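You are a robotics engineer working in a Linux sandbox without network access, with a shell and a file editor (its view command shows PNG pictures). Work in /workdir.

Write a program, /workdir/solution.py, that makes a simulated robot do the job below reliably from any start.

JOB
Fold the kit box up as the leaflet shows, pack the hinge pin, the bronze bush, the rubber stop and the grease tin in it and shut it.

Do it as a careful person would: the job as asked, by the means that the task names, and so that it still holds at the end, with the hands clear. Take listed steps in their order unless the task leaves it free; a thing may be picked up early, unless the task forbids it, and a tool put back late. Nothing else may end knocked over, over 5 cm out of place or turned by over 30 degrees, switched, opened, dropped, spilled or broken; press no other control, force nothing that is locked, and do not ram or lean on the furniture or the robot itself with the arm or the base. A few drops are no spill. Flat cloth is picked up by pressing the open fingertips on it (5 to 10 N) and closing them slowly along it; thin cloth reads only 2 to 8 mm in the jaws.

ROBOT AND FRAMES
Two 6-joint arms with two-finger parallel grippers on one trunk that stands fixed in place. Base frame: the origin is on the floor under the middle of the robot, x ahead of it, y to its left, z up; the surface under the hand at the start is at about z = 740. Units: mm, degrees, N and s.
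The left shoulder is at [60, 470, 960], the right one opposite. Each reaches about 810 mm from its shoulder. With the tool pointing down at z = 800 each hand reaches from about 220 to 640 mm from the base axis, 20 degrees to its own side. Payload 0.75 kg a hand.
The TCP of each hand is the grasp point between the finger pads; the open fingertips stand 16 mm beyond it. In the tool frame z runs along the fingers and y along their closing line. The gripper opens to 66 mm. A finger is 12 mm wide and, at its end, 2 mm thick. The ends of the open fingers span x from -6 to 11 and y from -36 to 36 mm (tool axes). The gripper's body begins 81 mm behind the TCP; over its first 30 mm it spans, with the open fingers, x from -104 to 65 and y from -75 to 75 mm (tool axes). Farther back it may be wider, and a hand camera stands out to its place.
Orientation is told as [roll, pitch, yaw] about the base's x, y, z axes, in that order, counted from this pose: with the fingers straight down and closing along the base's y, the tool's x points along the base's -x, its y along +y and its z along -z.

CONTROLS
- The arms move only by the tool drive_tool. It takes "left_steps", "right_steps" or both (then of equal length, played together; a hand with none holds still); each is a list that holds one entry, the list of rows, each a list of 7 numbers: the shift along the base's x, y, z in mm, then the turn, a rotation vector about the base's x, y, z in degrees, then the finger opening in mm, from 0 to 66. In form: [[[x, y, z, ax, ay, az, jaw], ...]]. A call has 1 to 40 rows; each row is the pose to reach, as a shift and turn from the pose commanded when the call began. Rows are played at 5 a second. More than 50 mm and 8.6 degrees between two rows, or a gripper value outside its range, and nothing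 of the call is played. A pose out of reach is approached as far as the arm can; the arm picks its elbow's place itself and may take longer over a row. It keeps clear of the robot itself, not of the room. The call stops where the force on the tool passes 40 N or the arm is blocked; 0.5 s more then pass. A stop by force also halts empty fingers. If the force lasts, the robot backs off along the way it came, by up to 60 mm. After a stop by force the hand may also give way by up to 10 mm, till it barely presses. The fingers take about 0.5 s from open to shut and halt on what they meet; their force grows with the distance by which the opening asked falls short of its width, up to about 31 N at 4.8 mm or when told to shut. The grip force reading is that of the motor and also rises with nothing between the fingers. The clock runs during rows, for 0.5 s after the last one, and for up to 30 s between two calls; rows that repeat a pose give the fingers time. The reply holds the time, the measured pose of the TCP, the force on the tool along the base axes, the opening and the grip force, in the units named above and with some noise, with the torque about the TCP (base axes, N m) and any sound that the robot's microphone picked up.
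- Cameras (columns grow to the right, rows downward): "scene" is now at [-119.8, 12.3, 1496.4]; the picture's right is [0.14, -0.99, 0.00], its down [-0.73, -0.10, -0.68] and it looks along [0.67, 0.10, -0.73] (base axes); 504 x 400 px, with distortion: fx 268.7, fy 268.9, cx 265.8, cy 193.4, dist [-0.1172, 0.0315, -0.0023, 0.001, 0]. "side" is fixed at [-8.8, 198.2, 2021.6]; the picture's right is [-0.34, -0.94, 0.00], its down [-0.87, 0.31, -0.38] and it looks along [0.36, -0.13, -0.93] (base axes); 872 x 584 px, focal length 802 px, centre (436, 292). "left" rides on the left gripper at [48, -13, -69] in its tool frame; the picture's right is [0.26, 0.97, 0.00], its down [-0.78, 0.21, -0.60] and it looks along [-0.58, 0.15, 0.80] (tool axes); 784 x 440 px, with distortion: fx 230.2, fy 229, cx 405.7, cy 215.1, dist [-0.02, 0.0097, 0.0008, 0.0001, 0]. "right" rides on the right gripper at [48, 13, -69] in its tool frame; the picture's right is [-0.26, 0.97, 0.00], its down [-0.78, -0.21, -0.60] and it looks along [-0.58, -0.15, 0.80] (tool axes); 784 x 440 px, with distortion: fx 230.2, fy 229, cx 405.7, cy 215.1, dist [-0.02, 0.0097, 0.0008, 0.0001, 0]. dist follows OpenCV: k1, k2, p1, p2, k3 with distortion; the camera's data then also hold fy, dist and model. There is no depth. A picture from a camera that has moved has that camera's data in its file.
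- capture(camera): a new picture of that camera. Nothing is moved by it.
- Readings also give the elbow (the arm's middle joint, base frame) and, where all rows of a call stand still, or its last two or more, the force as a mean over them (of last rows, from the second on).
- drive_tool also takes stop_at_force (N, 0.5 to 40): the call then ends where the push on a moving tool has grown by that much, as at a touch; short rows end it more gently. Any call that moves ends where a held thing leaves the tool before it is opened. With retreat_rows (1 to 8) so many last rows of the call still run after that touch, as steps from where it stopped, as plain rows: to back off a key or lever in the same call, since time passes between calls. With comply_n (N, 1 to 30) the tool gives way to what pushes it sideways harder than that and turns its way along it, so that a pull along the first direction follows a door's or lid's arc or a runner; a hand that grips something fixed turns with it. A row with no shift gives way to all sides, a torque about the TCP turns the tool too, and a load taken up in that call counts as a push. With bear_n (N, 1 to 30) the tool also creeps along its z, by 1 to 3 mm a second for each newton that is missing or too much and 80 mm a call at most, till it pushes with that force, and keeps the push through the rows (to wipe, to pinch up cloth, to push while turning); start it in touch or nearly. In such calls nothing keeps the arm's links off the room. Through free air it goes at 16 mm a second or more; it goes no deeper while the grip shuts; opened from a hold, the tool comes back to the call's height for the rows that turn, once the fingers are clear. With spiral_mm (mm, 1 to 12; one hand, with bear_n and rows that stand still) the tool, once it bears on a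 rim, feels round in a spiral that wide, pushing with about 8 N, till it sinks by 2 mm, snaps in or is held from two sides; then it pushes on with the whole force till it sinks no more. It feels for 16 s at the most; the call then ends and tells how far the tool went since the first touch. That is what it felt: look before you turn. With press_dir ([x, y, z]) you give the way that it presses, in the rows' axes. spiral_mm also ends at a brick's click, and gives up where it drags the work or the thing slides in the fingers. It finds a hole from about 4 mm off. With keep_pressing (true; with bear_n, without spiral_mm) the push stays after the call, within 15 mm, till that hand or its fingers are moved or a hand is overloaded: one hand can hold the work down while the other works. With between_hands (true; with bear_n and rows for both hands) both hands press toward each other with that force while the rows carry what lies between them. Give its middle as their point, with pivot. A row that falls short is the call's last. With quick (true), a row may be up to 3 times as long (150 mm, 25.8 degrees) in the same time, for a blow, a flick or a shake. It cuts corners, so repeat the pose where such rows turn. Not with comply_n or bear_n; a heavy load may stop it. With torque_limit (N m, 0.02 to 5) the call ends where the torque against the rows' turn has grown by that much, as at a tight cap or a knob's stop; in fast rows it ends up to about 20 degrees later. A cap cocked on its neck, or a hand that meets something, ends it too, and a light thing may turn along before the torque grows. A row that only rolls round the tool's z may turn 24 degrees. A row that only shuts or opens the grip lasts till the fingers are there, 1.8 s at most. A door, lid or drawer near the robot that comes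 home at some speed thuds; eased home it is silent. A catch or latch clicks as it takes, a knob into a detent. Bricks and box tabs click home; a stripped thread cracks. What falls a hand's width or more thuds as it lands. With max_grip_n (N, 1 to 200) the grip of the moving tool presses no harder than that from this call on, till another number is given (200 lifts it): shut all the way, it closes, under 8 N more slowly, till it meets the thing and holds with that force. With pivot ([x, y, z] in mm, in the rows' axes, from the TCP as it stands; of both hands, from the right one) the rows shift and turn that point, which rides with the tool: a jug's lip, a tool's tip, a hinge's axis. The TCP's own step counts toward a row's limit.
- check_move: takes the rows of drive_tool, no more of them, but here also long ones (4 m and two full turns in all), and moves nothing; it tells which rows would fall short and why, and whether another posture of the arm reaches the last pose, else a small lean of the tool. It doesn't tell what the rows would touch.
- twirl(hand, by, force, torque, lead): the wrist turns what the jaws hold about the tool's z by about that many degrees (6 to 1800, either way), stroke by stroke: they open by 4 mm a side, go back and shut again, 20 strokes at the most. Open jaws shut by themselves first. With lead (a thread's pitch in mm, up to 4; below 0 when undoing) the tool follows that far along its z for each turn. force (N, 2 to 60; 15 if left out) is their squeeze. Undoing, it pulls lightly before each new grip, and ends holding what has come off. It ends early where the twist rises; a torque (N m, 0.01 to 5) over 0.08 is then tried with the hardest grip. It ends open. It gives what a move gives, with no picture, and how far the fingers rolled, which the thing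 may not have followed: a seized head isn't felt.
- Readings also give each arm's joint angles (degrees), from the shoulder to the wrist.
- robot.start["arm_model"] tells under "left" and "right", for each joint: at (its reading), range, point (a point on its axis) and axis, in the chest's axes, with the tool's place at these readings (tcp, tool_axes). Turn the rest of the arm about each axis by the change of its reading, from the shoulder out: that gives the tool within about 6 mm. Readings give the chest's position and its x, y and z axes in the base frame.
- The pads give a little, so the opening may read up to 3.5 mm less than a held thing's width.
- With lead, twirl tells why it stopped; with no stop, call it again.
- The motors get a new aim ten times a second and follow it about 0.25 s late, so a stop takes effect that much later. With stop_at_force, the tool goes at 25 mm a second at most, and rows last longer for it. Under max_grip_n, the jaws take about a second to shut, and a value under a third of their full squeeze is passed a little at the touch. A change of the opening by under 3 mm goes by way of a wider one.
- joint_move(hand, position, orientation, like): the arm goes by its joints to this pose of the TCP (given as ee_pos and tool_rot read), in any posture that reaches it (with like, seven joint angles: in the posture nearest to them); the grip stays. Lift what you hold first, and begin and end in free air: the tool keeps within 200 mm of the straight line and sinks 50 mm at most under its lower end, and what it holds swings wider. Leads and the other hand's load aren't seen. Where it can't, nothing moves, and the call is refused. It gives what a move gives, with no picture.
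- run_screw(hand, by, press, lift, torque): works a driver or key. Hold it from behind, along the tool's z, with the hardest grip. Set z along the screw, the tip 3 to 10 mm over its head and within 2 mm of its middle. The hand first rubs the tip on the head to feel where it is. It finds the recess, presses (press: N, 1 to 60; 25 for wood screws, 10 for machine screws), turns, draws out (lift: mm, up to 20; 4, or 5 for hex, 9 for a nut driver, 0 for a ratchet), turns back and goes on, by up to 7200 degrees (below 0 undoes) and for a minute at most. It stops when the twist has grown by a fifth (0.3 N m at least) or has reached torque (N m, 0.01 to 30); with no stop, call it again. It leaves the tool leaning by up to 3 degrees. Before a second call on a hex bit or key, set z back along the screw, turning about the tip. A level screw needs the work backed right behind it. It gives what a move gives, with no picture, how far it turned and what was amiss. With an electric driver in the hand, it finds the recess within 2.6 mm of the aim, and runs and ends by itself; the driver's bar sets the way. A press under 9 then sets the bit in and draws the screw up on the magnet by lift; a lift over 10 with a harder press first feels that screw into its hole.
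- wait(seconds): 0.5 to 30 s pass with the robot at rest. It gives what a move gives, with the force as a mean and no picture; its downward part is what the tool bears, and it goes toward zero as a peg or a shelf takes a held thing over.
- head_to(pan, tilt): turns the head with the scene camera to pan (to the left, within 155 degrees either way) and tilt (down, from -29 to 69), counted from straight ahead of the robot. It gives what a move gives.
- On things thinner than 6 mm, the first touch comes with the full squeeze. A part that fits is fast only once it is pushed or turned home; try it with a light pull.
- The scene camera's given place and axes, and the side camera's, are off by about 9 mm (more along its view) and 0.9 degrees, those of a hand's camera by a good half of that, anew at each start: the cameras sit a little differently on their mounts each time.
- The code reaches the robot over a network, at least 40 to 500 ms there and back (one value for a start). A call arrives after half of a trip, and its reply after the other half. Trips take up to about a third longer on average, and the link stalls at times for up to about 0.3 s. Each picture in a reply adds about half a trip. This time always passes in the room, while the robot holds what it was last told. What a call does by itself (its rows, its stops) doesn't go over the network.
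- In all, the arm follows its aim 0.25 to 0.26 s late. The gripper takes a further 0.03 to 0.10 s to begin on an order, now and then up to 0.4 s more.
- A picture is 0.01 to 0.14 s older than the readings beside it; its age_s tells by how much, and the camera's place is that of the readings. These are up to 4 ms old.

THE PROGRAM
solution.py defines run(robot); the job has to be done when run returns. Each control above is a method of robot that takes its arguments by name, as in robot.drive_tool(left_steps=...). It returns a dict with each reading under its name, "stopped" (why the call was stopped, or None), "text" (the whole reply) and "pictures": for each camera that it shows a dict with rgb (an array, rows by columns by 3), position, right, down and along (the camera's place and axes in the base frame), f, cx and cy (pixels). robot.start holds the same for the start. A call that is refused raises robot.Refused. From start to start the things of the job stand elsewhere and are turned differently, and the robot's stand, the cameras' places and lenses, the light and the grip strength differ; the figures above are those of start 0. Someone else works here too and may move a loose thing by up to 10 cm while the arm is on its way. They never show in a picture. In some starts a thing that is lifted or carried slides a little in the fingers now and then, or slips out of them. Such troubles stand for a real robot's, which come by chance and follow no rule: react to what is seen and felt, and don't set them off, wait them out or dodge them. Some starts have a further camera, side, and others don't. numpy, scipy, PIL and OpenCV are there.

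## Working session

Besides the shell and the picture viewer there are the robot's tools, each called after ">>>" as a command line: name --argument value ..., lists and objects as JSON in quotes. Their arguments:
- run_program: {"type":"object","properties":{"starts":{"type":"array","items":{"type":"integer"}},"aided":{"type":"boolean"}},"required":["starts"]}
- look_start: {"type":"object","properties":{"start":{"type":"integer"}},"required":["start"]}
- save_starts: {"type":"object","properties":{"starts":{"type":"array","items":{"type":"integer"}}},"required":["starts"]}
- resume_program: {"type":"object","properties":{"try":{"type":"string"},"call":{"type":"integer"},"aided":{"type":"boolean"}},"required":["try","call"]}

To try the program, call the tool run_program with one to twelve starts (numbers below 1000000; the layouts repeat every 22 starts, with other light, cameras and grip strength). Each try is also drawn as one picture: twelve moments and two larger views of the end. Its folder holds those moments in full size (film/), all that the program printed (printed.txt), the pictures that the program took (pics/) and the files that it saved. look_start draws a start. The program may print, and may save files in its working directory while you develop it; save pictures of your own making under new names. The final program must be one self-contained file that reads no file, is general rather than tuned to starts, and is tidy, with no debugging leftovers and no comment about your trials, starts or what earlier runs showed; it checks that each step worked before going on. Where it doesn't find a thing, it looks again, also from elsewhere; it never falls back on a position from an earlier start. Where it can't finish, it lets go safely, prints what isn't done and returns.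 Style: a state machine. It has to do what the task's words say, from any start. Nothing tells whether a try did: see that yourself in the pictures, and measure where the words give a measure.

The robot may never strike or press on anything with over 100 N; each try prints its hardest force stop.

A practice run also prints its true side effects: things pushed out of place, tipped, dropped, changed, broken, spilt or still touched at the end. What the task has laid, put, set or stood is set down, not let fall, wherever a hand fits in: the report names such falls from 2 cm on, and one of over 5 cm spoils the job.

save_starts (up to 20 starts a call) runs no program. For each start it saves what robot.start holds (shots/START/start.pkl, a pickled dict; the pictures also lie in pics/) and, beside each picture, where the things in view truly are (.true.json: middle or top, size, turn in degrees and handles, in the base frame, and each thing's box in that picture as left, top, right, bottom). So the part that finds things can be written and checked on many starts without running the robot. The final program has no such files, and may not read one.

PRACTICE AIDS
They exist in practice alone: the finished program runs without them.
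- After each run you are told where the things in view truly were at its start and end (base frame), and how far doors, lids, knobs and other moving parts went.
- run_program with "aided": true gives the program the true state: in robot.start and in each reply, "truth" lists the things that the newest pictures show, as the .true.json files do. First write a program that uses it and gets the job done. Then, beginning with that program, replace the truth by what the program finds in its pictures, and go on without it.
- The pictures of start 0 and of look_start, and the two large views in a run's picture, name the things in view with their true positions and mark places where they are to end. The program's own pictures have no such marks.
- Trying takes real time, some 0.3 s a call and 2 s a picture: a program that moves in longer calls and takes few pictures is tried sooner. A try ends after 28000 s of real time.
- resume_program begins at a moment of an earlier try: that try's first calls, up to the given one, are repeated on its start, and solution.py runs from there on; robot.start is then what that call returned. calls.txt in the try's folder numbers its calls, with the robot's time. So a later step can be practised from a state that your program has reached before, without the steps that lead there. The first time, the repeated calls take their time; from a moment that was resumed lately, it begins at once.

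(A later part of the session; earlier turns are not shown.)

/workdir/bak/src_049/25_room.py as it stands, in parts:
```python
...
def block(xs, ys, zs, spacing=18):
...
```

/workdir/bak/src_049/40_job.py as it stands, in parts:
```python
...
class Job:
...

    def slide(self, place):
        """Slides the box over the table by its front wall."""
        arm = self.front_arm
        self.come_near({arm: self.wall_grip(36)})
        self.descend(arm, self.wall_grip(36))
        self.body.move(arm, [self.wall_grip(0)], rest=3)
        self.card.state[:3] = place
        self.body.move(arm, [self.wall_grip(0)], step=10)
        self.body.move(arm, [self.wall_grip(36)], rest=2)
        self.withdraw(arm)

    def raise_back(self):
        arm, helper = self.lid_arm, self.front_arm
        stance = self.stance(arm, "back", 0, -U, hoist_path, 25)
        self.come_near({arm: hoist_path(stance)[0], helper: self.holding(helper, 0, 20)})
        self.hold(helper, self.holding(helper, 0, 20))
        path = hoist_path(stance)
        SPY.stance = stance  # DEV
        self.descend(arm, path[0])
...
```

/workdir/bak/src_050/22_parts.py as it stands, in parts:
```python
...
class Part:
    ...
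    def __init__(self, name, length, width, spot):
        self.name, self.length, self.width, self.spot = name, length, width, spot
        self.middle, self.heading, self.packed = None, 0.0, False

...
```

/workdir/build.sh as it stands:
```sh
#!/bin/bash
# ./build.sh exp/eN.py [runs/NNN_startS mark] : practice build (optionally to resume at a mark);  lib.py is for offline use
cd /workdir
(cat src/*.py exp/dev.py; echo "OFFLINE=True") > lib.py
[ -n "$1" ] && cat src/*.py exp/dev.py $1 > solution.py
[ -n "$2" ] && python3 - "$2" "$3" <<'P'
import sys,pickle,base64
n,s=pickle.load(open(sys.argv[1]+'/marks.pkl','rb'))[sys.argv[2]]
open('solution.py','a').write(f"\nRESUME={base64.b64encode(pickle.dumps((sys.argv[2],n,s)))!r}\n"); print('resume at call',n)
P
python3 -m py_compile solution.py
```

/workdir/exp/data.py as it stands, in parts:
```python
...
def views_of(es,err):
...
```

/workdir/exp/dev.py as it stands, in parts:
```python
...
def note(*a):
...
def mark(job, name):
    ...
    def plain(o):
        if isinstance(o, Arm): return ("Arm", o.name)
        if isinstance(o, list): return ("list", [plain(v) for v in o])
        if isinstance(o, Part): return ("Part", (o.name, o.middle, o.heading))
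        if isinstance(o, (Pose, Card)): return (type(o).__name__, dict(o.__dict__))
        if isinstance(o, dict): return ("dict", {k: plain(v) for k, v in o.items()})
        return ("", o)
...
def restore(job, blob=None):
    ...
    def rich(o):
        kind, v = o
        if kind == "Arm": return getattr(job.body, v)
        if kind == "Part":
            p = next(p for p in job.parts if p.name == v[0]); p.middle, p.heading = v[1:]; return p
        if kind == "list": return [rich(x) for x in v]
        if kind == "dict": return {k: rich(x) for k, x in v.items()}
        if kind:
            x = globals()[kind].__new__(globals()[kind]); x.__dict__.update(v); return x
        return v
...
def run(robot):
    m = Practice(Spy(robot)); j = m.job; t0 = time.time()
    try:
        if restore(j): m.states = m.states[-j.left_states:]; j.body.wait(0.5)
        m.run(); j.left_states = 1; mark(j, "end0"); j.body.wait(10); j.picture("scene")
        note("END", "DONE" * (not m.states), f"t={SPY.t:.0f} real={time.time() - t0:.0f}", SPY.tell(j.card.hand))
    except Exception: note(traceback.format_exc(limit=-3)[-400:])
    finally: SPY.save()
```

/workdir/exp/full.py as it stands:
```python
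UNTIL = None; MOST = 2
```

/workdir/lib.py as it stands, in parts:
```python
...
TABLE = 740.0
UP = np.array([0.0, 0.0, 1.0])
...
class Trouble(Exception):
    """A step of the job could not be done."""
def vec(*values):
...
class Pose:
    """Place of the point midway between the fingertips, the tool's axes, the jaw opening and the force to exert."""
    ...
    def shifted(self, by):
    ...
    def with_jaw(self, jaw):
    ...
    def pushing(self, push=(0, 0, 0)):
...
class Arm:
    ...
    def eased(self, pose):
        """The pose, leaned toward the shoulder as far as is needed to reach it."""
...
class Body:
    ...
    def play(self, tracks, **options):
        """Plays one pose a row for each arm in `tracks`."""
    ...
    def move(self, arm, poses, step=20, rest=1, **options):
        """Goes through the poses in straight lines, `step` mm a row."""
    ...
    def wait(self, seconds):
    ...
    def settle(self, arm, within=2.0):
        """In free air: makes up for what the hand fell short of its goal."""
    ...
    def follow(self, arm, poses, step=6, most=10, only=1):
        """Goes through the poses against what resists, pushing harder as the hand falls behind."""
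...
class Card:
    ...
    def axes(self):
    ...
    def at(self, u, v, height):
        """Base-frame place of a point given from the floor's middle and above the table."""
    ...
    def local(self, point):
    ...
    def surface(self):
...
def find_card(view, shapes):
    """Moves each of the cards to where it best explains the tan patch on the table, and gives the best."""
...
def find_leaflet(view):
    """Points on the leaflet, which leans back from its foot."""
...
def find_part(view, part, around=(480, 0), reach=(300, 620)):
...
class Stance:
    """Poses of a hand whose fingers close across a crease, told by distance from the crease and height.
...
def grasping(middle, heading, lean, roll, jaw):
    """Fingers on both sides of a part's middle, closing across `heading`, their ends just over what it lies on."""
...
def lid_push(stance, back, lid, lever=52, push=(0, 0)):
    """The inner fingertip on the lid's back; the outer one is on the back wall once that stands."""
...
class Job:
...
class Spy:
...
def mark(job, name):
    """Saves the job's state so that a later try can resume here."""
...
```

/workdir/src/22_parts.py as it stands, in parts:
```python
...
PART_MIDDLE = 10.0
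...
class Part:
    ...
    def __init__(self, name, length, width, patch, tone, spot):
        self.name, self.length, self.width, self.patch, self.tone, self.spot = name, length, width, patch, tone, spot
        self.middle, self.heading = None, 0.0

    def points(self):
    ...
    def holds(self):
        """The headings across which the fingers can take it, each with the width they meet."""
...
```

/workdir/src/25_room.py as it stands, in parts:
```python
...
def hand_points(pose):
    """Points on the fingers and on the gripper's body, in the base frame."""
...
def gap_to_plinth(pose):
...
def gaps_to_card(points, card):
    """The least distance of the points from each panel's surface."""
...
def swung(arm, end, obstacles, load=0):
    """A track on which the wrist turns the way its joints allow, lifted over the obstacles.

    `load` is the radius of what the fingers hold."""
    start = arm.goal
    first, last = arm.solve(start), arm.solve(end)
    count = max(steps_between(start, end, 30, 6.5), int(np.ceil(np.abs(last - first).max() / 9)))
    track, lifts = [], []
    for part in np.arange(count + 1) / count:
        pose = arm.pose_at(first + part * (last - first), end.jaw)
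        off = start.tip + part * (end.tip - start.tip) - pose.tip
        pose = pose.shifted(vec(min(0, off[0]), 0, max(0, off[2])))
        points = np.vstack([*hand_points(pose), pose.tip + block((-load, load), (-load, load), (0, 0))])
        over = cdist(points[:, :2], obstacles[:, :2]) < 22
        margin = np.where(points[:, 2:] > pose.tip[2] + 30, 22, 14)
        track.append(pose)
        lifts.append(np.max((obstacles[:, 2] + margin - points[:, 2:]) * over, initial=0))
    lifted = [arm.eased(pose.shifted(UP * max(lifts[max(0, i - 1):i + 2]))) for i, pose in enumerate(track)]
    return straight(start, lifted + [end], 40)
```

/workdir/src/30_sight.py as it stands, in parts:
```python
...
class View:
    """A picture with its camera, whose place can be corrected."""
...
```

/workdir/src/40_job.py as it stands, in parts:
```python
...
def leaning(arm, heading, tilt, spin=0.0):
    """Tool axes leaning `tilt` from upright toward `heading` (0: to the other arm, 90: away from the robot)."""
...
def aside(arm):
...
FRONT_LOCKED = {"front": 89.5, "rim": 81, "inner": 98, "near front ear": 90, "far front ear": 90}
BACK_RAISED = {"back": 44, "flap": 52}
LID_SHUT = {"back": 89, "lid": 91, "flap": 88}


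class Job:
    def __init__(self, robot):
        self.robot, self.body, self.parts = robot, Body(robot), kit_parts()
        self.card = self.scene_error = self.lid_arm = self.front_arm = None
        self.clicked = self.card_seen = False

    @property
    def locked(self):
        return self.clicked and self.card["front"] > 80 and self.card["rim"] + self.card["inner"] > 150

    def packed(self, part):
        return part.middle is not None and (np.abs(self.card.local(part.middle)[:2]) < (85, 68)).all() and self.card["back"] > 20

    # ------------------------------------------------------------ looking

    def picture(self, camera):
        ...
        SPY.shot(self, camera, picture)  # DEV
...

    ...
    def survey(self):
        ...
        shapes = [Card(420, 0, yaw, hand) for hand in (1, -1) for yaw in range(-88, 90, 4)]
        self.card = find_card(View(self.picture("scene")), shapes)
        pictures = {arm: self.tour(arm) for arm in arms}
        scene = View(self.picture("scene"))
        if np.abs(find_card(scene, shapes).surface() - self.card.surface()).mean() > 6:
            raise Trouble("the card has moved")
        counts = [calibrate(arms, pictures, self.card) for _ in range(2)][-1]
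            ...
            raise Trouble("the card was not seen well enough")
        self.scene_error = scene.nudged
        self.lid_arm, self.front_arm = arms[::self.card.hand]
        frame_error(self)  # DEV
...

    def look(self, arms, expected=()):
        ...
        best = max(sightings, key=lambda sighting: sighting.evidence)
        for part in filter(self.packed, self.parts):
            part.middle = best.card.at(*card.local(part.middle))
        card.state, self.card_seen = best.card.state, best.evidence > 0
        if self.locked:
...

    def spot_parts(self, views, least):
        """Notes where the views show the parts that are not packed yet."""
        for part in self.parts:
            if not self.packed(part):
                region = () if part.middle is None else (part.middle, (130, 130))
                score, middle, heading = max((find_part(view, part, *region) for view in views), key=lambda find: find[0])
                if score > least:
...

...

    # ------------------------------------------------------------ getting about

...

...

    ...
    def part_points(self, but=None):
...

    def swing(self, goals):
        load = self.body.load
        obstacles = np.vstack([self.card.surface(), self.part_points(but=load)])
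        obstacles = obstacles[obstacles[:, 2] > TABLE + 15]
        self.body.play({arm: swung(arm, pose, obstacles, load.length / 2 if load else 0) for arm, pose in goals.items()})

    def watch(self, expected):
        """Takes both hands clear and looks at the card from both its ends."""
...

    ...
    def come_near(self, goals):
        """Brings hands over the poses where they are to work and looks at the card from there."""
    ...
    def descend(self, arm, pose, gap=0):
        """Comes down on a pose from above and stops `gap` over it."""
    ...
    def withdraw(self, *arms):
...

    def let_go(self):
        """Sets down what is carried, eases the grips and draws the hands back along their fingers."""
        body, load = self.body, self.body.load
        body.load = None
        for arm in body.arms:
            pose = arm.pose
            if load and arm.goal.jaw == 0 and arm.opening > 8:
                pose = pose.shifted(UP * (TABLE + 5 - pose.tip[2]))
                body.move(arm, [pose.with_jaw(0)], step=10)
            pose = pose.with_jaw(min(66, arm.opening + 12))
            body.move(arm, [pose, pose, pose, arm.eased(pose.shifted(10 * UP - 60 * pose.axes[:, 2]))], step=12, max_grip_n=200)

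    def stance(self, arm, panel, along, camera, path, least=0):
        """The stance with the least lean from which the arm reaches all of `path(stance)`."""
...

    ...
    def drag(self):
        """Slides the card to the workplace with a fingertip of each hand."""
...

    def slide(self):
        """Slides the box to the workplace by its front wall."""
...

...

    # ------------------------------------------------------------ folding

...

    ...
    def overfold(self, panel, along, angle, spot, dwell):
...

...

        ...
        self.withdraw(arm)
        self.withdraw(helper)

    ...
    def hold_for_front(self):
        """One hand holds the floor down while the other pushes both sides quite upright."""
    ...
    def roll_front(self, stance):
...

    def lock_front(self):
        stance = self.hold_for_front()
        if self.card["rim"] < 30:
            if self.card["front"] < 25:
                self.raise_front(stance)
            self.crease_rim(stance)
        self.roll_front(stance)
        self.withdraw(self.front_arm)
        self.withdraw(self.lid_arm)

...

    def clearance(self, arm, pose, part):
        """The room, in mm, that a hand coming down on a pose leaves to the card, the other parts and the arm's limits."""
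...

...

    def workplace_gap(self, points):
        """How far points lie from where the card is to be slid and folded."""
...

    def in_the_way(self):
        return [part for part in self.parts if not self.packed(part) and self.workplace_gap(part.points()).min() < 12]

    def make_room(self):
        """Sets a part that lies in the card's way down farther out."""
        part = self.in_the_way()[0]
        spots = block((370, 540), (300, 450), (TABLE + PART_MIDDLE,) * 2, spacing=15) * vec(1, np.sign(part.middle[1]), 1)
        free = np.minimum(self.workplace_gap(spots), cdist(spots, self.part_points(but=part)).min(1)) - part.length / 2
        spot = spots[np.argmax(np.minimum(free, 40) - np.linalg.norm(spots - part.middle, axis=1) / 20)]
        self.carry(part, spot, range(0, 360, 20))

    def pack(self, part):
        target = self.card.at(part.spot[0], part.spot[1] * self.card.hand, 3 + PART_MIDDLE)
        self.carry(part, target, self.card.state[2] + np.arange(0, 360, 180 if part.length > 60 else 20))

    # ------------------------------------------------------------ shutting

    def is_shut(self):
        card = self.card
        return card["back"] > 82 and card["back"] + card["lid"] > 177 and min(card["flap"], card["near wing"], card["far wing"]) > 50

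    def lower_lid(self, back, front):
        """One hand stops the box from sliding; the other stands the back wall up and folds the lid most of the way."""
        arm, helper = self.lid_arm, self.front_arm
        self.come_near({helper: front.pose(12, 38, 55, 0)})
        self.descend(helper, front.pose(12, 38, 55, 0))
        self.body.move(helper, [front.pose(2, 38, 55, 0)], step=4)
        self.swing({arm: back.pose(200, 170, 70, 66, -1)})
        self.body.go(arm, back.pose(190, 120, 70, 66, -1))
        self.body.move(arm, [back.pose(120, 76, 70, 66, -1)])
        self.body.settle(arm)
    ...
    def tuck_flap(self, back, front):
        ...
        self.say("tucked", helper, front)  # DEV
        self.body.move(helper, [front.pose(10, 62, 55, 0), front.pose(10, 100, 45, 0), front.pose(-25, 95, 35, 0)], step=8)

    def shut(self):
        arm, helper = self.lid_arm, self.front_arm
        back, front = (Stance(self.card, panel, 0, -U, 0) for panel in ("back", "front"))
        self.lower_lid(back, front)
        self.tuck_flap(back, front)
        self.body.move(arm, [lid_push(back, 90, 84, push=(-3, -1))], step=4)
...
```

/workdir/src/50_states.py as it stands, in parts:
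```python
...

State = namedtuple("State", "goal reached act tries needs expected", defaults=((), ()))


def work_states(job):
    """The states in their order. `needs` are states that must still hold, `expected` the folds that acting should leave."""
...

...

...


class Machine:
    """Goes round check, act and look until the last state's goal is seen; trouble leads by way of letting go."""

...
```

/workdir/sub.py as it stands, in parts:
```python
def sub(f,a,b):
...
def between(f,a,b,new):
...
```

```bash
cd /workdir && python3 - <<'E'
from sub import *
f='src/40_job.py'
sub('src/22_parts.py',"self.middle, self.heading = None, 0.0","self.middle, self.heading, self.packed = None, 0.0, False")
sub(f,'BACK_RAISED = {"back": 44, "flap": 52}','BACK_RAISED = {"back": 44, "lid": 1, "flap": 52}')
sub(f,'LID_SHUT = {"back": 89, "lid": 91, "flap": 88}\n','LID_SHUT = {"back": 88, "lid": 93, "flap": 87}\n\nCarry = namedtuple("Carry", "arm pick put width")\nLoad = namedtuple("Load", "part arm origin")\n')
sub(f,"self.card = self.scene_error = self.lid_arm","self.card = self.leaflet = self.scene_error = self.lid_arm")
between(f,"    def packed(self, part):","    # ------------------------------------------------------------ looking",'''    @property
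    def loose_parts(self):
        return [part for part in self.parts if not part.packed]

    def in_box(self, point):
        return self.locked and (np.abs(self.card.local(point)[:2]) < (88, 72)).all()

''')
sub(f,'''        self.card = find_card(View(self.picture("scene")), shapes)
''','''        scene = View(self.picture("scene"))
        self.card, self.leaflet = find_card(scene, shapes), find_leaflet(scene)
''')
sub(f,"self.scene_error = scene.nudged\n","self.scene_error, self.leaflet = scene.nudged, find_leaflet(scene)\n")
sub(f,'''        for part in filter(self.packed, self.parts):
            part.middle = best.card.at(*card.local(part.middle))
''','''        for part in self.parts:
            if part.packed:
                part.middle = best.card.at(*card.local(part.middle))
''')
between(f,"    def spot_parts(","    # ------------------------------------------------------------ getting about",'''    def spot(self, part, views, least, reach=130):
        """Notes where the views show a part, near its last place if that is known; tells whether they do."""
        region = () if part.middle is None else (part.middle, (reach, reach))
        finds = [find_part(view, part, *region) for view in views]
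        if part.middle is None and self.locked:
            finds += [find_part(view, part, self.card.at(0, 0, 0), (75, 60)) for view in views]
        score, middle, heading = max(((score + 0.15 * self.in_box(middle), middle, heading) for score, middle, heading in finds),
                                     key=lambda find: find[0])
        if score > least:
            part.middle, part.heading = middle, heading
        SPY.compare_part(self, part, score)  # DEV
        return score > least

    def spot_parts(self, views, least):
        for part in self.loose_parts:
            self.spot(part, views, least)

    def search(self):
        """Looks for missing parts with the arms out of the way, then from over the box and the table."""
        self.swing({arm: aside(arm) for arm in self.body.arms})
        self.spot_parts([self.view()], 0.62)
        for (ahead, across), arm in product(((410, 60), (320, 330), (520, 330)), (self.front_arm, self.lid_arm)):
            if any(part.middle is None for part in self.parts):
                self.swing({arm: arm.eased(Pose(vec(ahead, across * arm.side, 950), leaning(arm, 20, 15), 66))})
                self.spot_parts([self.view(arm)], 0.65)
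                self.swing({arm: aside(arm)})

''')
between(f,"    def swing(self, goals):","    def watch(",'''    def swing(self, goals):
        held = self.body.load and self.body.load.part
        obstacles = np.vstack([self.card.surface(), self.part_points(but=held), self.leaflet])
        obstacles = obstacles[obstacles[:, 2] > TABLE + 15]
        self.body.play({arm: swung(arm, pose, obstacles, held.length / 2 if held else 0) for arm, pose in goals.items()})

''')
between(f,"    def let_go(self):","    def stance(",'''    def let_go(self):
        """Puts back what is carried, eases the grips and draws the hands back along their fingers."""
        body, load = self.body, self.body.load
        if load and load.arm.opening > 8:
            self.swing({load.arm: load.origin.shifted(12 * UP)})
            self.set_down(load.origin)
        elif load:
            body.load = load.part.middle = None
        for arm in body.arms:
            pose = arm.pose.with_jaw(min(66, arm.opening + 12))
            body.move(arm, [pose, pose, pose, arm.eased(pose.shifted(10 * UP - 60 * pose.axes[:, 2]))], step=12, max_grip_n=200)

''')
between(f,"    def slide(self):","    # ------------------------------------------------------------ folding",'''    def slide(self, place):
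        """Slides the box by its front wall."""
        arm, stance = self.front_arm, Stance(self.card, "front", 0, -U, 15)
        self.come_near({arm: stance.pose(-3.5, 30, 0, 30)})
        self.descend(arm, arm.eased(stance.pose(-3.5, 30, 0, 30)))
        self.body.move(arm, [arm.goal.with_jaw(0)], rest=3)
        self.card.state[:3] = place
        self.body.move(arm, [arm.eased(stance.pose(-3.5, 30, 0, 0))], step=10)
        self.body.move(arm, [arm.goal.with_jaw(30)], rest=2)
        self.withdraw(arm)

    def bring_to_place(self):
        if self.locked:
            self.slide(self.workplace)
        else:
            self.drag()

''')
between(f,"    def lock_front(self):","        self.roll_front(stance)",'''    def lock_front(self):
        stance, card = self.hold_for_front(), self.card
        for _ in range(3):
            if card["rim"] + card["inner"] < 55:
                (self.crease_rim if card["front"] > 25 else self.raise_front)(stance)
        if card["rim"] + card["inner"] < 55:
            raise Trouble("the rim is not creased")
''')
between(f,"    def clearance(","    def workplace_gap(",'''    def clearance(self, arm, pose, things):
        """The room, in mm, that a hand coming down on a pose leaves to the card, other things and the arm's limits."""
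        room = min(arm.room(pose), arm.room(pose.shifted(30 * UP)))
        if room < 5:
            return room - 50
        fingers, palm = hand_points(pose)
        palm = np.vstack([palm + UP * height for height in (0, 30, 60, 90)])
        return min(*gaps_to_card(fingers[fingers[:, 2] > TABLE + 18], self.card).values(), things.query(fingers)[0].min() - 2,
                   min(gaps_to_card(palm, self.card).values()) - 12, things.query(palm, distance_upper_bound=30)[0].min() - 12,
                   gap_to_plinth(pose) - 15, palm[:, 2].min() - TABLE - 15, 2 * room - 4, 12) + min(room, 40) / 40

    def plan_carry(self, part, target, headings):
        """The arm, its hand's (heading, lean, roll) at the part and at the target, and the width in the jaws; or None."""
        things = cKDTree(np.vstack([self.part_points(but=part), self.leaflet]))
        leans, rolls = (0, 10, -10, 20, -20, 30, -30, 38, -38, 46), (0, 13, -13, 26, -26) if part.width < 20 else (0,)
        arms = sorted(self.body.arms, key=lambda arm: np.linalg.norm(arm.shoulder - part.middle))
        best, plan = -8, None
        for arm, lean, roll in product(arms, leans, rolls):
            cost = abs(lean) / 8 + abs(roll) / 3
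            if 12 - cost > best:
                pick = max((self.clearance(arm, grasping(part.middle, heading, lean, roll, self.gape(part, width)), things)
                            - (width - part.width) / 3, heading, width) for heading, width in part.holds())
                put = max((self.clearance(arm, grasping(target, heading, lean, roll, pick[2] + 10), things), heading)
                          for heading in headings)
                if min(pick[0], put[0]) - cost > best:
                    best, plan = min(pick[0], put[0]) - cost, Carry(arm, (pick[1], lean, roll), (put[1], lean, roll), pick[2])
        return plan

    def gape(self, part, width):
        return min(66, width + (14 if self.in_box(part.middle) else 28))

    def pick_up(self, part, plan):
        """Looks at a part from close by and takes it. `plan` gives the way to carry it from where it lies."""
        body, carry = self.body, plan()
        if not carry:
            raise Trouble(f"the {part.name} is out of reach")
        arm, seen = carry.arm, part.middle
        self.swing({arm: arm.eased(grasping(part.middle + 70 * UP, *carry.pick, 66))})
        if not self.spot(part, [self.view(arm)], 0.6):
            part.middle = None
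        carry = part.middle is not None and np.linalg.norm(part.middle - seen) < 20 and plan()
        if not carry or carry.arm is not arm:
            raise Trouble(f"the {part.name} is not where it was")
        wide, grip = (grasping(part.middle, *carry.pick, jaw) for jaw in (self.gape(part, carry.width), carry.width))
        self.swing({arm: arm.eased(wide.shifted(55 * UP))})
        body.move(arm, [wide], step=10)
        body.settle(arm)
        body.move(arm, [grip.with_jaw(0)], rest=3)
        note("grasp", arm.name, vec(*carry.pick), vec(*carry.put), carry.width, arm.opening)  # DEV
        if arm.opening < 8:
            raise Trouble(f"the fingers missed the {part.name}")
        body.load = Load(part, arm, arm.goal)
        body.move(arm, [arm.eased(arm.goal.shifted(20 * UP))], step=8, rest=0)
        return carry

    def set_down(self, pose):
        """Lowers what is carried till it stands, opens the fingers a little and lifts them away."""
        body, (part, arm, _) = self.body, self.body.load
        body.settle(arm)
        body.move(arm, [pose.pushing(-2 * UP)], step=4)
        if arm.opening < 8:
            raise Trouble(f"the {part.name} has left the fingers")
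        body.load = None
        body.move(arm, [pose.with_jaw(min(66, arm.opening + 12))], rest=2)
        body.move(arm, [arm.eased(arm.goal.shifted(UP * height)) for height in (30, 75)], step=12, rest=0)
        body.move(arm, [arm.goal.with_jaw(66)], rest=2)

    def carry(self, part, target, headings):
        """Picks a part up, sets it down with its middle at `target` and looks whether it lies there."""
        arm, pick, put, width = self.pick_up(part, partial(self.plan_carry, part, target, headings))
        down = grasping(target, *put, width).with_jaw(0)
        self.swing({arm: down.shifted(12 * UP)})
        self.set_down(down)
        part.middle, part.heading = target, part.heading + put[0] - pick[0]
        view = self.view(arm)  # DEV
        note("laid", *find_part(view, part, target, (25, 25)), target)  # DEV
        if not self.spot(part, [self.view(arm)], 0.35, reach=25):
            part.middle = None
            raise Trouble(f"the {part.name} is not where it was set down")

''')
between(f,"    def in_the_way(self):","    # ------------------------------------------------------------ shutting",'''    def in_the_way(self):
        return [part for part in self.loose_parts if self.workplace_gap(part.points()).min() < 12]

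    def set_aside(self, part):
        spots = block((370, 540), (300, 450), (TABLE + PART_MIDDLE,) * 2, spacing=15) * vec(1, np.sign(part.middle[1]), 1)
        things = np.vstack([self.part_points(but=part), self.leaflet])
        free = np.minimum(self.workplace_gap(spots), cdist(spots, things).min(1)) - part.length / 2
        spot = spots[np.argmax(np.minimum(free, 40) - np.linalg.norm(spots - part.middle, axis=1) / 20)]
        self.carry(part, spot, range(0, 360, 20))

    def make_room(self):
        self.set_aside(self.in_the_way()[0])

    def fetch_out(self, part):
        """Slides the box away from a part that lies too close to it, and sets the part down farther out."""
        u, v, _ = self.card.local(part.middle)
        self.slide(self.workplace + self.card.axes @ vec(-45 * np.sign(u), 70 if v < -76 else -90, 0))
        self.watch(())
        self.set_aside(part)

    def pack(self, part):
        target = self.card.at(part.spot[0], part.spot[1] * self.card.hand, 3 + PART_MIDDLE)
        headings = self.card.state[2] + np.arange(0, 360, 180 if part.length > 60 else 20)
        if self.in_box(part.middle) or self.plan_carry(part, target, headings):
            self.carry(part, target, headings)
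            part.packed = self.in_box(part.middle)
        else:
            self.fetch_out(part)

''')
sub(f,'card["back"] > 82 and card["back"] + card["lid"] > 177','card["back"] > 80 and card["back"] + card["lid"] > 176')
between(f,"        self.lower_lid(back, front)\n","        self.withdraw(helper)",'''        ajar = self.card["back"] + self.card["lid"] > 166 and self.card["flap"] > 60
        if ajar:
            self.come_near({helper: front.pose(-25, 70, 35, 0)})
            self.descend(helper, front.pose(-25, 95, 35, 0))
        else:
            self.lower_lid(back, front)
            self.tuck_flap(back, front)
        self.body.follow(helper, [front.pose(-25, height, 35, 0) for height in (70, 60, 54, 52.5)], only=UP)
        self.body.wait(15)
        self.say("pressed", helper, front)  # DEV
        if not ajar:
            self.body.move(arm, [back.pose(15, 50, 20, 66, 1), back.pose(50, 90, 20, 66, 1)], step=6)
            self.withdraw(arm)
''')
sub(f,"front.pose(-25, 95, 35, 0)], step=8)\n","front.pose(-25, 95, 35, 0)], step=8)\n        self.body.move(arm, [lid_push(back, 90, 84, push=(-3, -1))], step=4)\n")
sub('src/25_room.py',"pose.tip + block((-load, load), (-load, load), (0, 0))])","pose.tip + block((-load, load), (-load, load), (-min(load, 8), 0))])")
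f='src/50_states.py'
between(f,"def work_states(job):","class Machine:",'''PINCHES = {"far side": (-60, -V, 15), "near side": (-15, -V, 15), "inner": (0, -U, 8),
           "far wing": (30, V, 17), "near wing": (15, V, 17), "flap": (0, -U, 17)}
EARS = {"near back ear": ((10, 10), 163, 4, 90), "far back ear": ((-10, 10), 163, 4, 90),
        "near front ear": ((0, 10), 155, 0.5, 78), "far front ear": ((0, 10), 155, 0.5, 78)}


def work_states(job):
    """The states in their order. `needs` are states that must still hold, `expected` the folds that acting should leave."""
    found = State("parts found", lambda: all(part.middle is not None for part in job.parts), job.search, 3)
    placed = State("box within reach", job.in_place, job.bring_to_place, 4)
    ready = (found, State("room made for folding", lambda: not job.in_the_way(), job.make_room, 10), placed)

    def loosened(panel, slack=0):
        *how, least = PINCHES[panel]
        return State(f"{panel} loosened", lambda: job.card[panel] > least - slack, partial(job.loosen, panel, *how), 7,
                     ready, {panel: least + 4})

    def side_up(end, spot):
        side = f"{end} side"
        return State(f"{side} up", lambda: job.card[side] > 70, partial(job.overfold, side, -15, 154, spot, 12), 4,
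                     (*ready, loosened(side, 4)), {side: 82, f"{end} front ear": -30, f"{end} back ear": -30})

    def ear_in(ear):
        *how, least = EARS[ear]
        return State(f"{ear} in", lambda: job.card[ear] > least, partial(job.fold_ear, ear, *how), 4, ready, {ear: least + 8})

    def wing_in(wing, spot):
        return State(f"{wing} in", lambda: job.card[wing] > 89, partial(job.overfold, wing, 20, 160, spot, 10), 4,
                     (*ready, loosened(wing, 4)), {wing: 97})

    def packed(part):
        return State(f"{part.name} packed", lambda: part.packed, partial(job.pack, part), 10, (found, placed))

    return [State("card found", lambda: job.card_seen, job.survey, 3),
            *map(loosened, PINCHES),
            side_up("near", (45, 35)), side_up("far", (-40, 35)),
            *map(ear_in, EARS),
            State("front wall locked", lambda: job.locked, job.lock_front, 4, (*ready, loosened("inner", 4)), FRONT_LOCKED),
            wing_in("near wing", (40, 150)), wing_in("far wing", (-30, 150)),
            State("back wall up and flap in", lambda: job.card["back"] > 30 and job.card["flap"] > 38, job.raise_back, 4,
                  (*ready, loosened("flap", 4)), BACK_RAISED),
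            *map(packed, job.parts),
            State("lid shut", job.is_shut, job.shut, 4, (placed,), LID_SHUT)]


''')
sub(f,'defaults=((), ()))\n\n\nPINCHES','defaults=((), ()))\n\nPINCHES')
f='exp/dev.py'
sub(f,"(o.name, o.middle, o.heading))","(o.name, o.middle, o.heading, o.packed))")
sub(f,"p.middle, p.heading = v[1:]","p.middle, p.heading, p.packed = (*v[1:], False)[:3]")
sub(f,"if restore(j): m.states = m.states[-j.left_states:]; j.body.wait(0.5)","if restore(j): m.states = m.states[-j.left_states:]; j.body.wait(0.5); j.leaflet = find_leaflet(j.view())")
E
./build.sh exp/full.py runs/052_start27 hipipa0
```

```text
resume at call 586
```

```bash
cd /workdir && ./build.sh exp/full.py && cd exp && cat >> data.py <<'E'
def job_at(d, name):
    """An offline Job as it was at a mark."""
    import base64
    log=load(d); n,s=pickle.load(open(f'/workdir/runs/{d}/marks.pkl','rb'))[name]
    class R: Refused=KeyError; start=pickle.load(open('/workdir/shots/0/start.pkl','rb'))
    spy=Spy(R()); j=Job(spy); restore(j,base64.b64encode(pickle.dumps((name,n,s))))
    if j.leaflet is None: j.leaflet=find_leaflet(views_of([log[0]],j.scene_error)[0])
    return j
E
cat > t7.py <<'E'
from data import *
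for m in ('hipipa0','hipipa1'):
    j=job_at('052_start27',m); print(j.leaflet[j.leaflet[:,2]==TABLE][::4,:2].T)
    for part in j.parts:
        t=time.time(); target = j.card.at(part.spot[0], part.spot[1] * j.card.hand, 3 + PART_MIDDLE)
        c=j.plan_carry(part,target,j.card.state[2] + np.arange(0, 360, 180 if part.length > 60 else 20)); print(part.name,part.middle,c and (c.arm.name,c[1:]),f"{time.time()-t:.1f}")
print([s.goal for s in work_states(j)])
E
python3 t7.py
```

```text
[[770. 726. 726. 726. 726. 730. 734. 774. 970.]
 [ -4.  60. 124. 188. 252. 316. 380. 444. 508.]]
hinge pin [ 661.2 -182.5  750. ] ('right', ((np.float64(38.6478516830745), -30, 0), (np.float64(1.0846397953657672), -30, 0), 18)) 0.4
bronze bush [ 450.  -318.7  750. ] ('right', ((120, 20, 0), (np.float64(261.0846397953658), 20, 0), 34)) 0.8
rubber stop [621.6 496.8 750. ] ('left', ((np.float64(-55.1433207891193), 0, 0), (np.float64(281.0846397953658), 0, 0), 34)) 0.1
grease tin [437.5 455.2 750. ] ('left', ((260, -20, 0), (np.float64(41.08463979536577), -20, 0), 46)) 0.6
[[770. 726. 726. 726. 726. 730. 734. 774. 970.]
 [ -4.  60. 124. 188. 252. 316. 380. 444. 508.]]
hinge pin [ 606.7 -129.1  750. ] None 0.4
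bronze bush [ 449.2 -319.2  750. ] ('right', ((120, 20, 0), (np.float64(261.07684038464845), 20, 0), 34)) 0.8
rubber stop [621.6 496.8 750. ] ('left', ((np.float64(-55.1433207891193), 0, 0), (np.float64(281.07684038464845), 0, 0), 34)) 0.1
grease tin [437.5 455.2 750. ] ('left', ((260, -20, 0), (np.float64(41.07684038464844), -20, 0), 46)) 0.6
['card found', 'far side loosened', 'near side loosened', 'inner loosened', 'far wing loosened', 'near wing loosened', 'flap loosened', 'near side up', 'far side up', 'near back ear in', 'far back ear in', 'near front ear in', 'far front ear in', 'front wall locked', 'near wing in', 'far wing in', 'back wall up and flap in', 'hinge pin packed', 'bronze bush packed', 'rubber stop packed', 'grease tin packed', 'lid shut']
```

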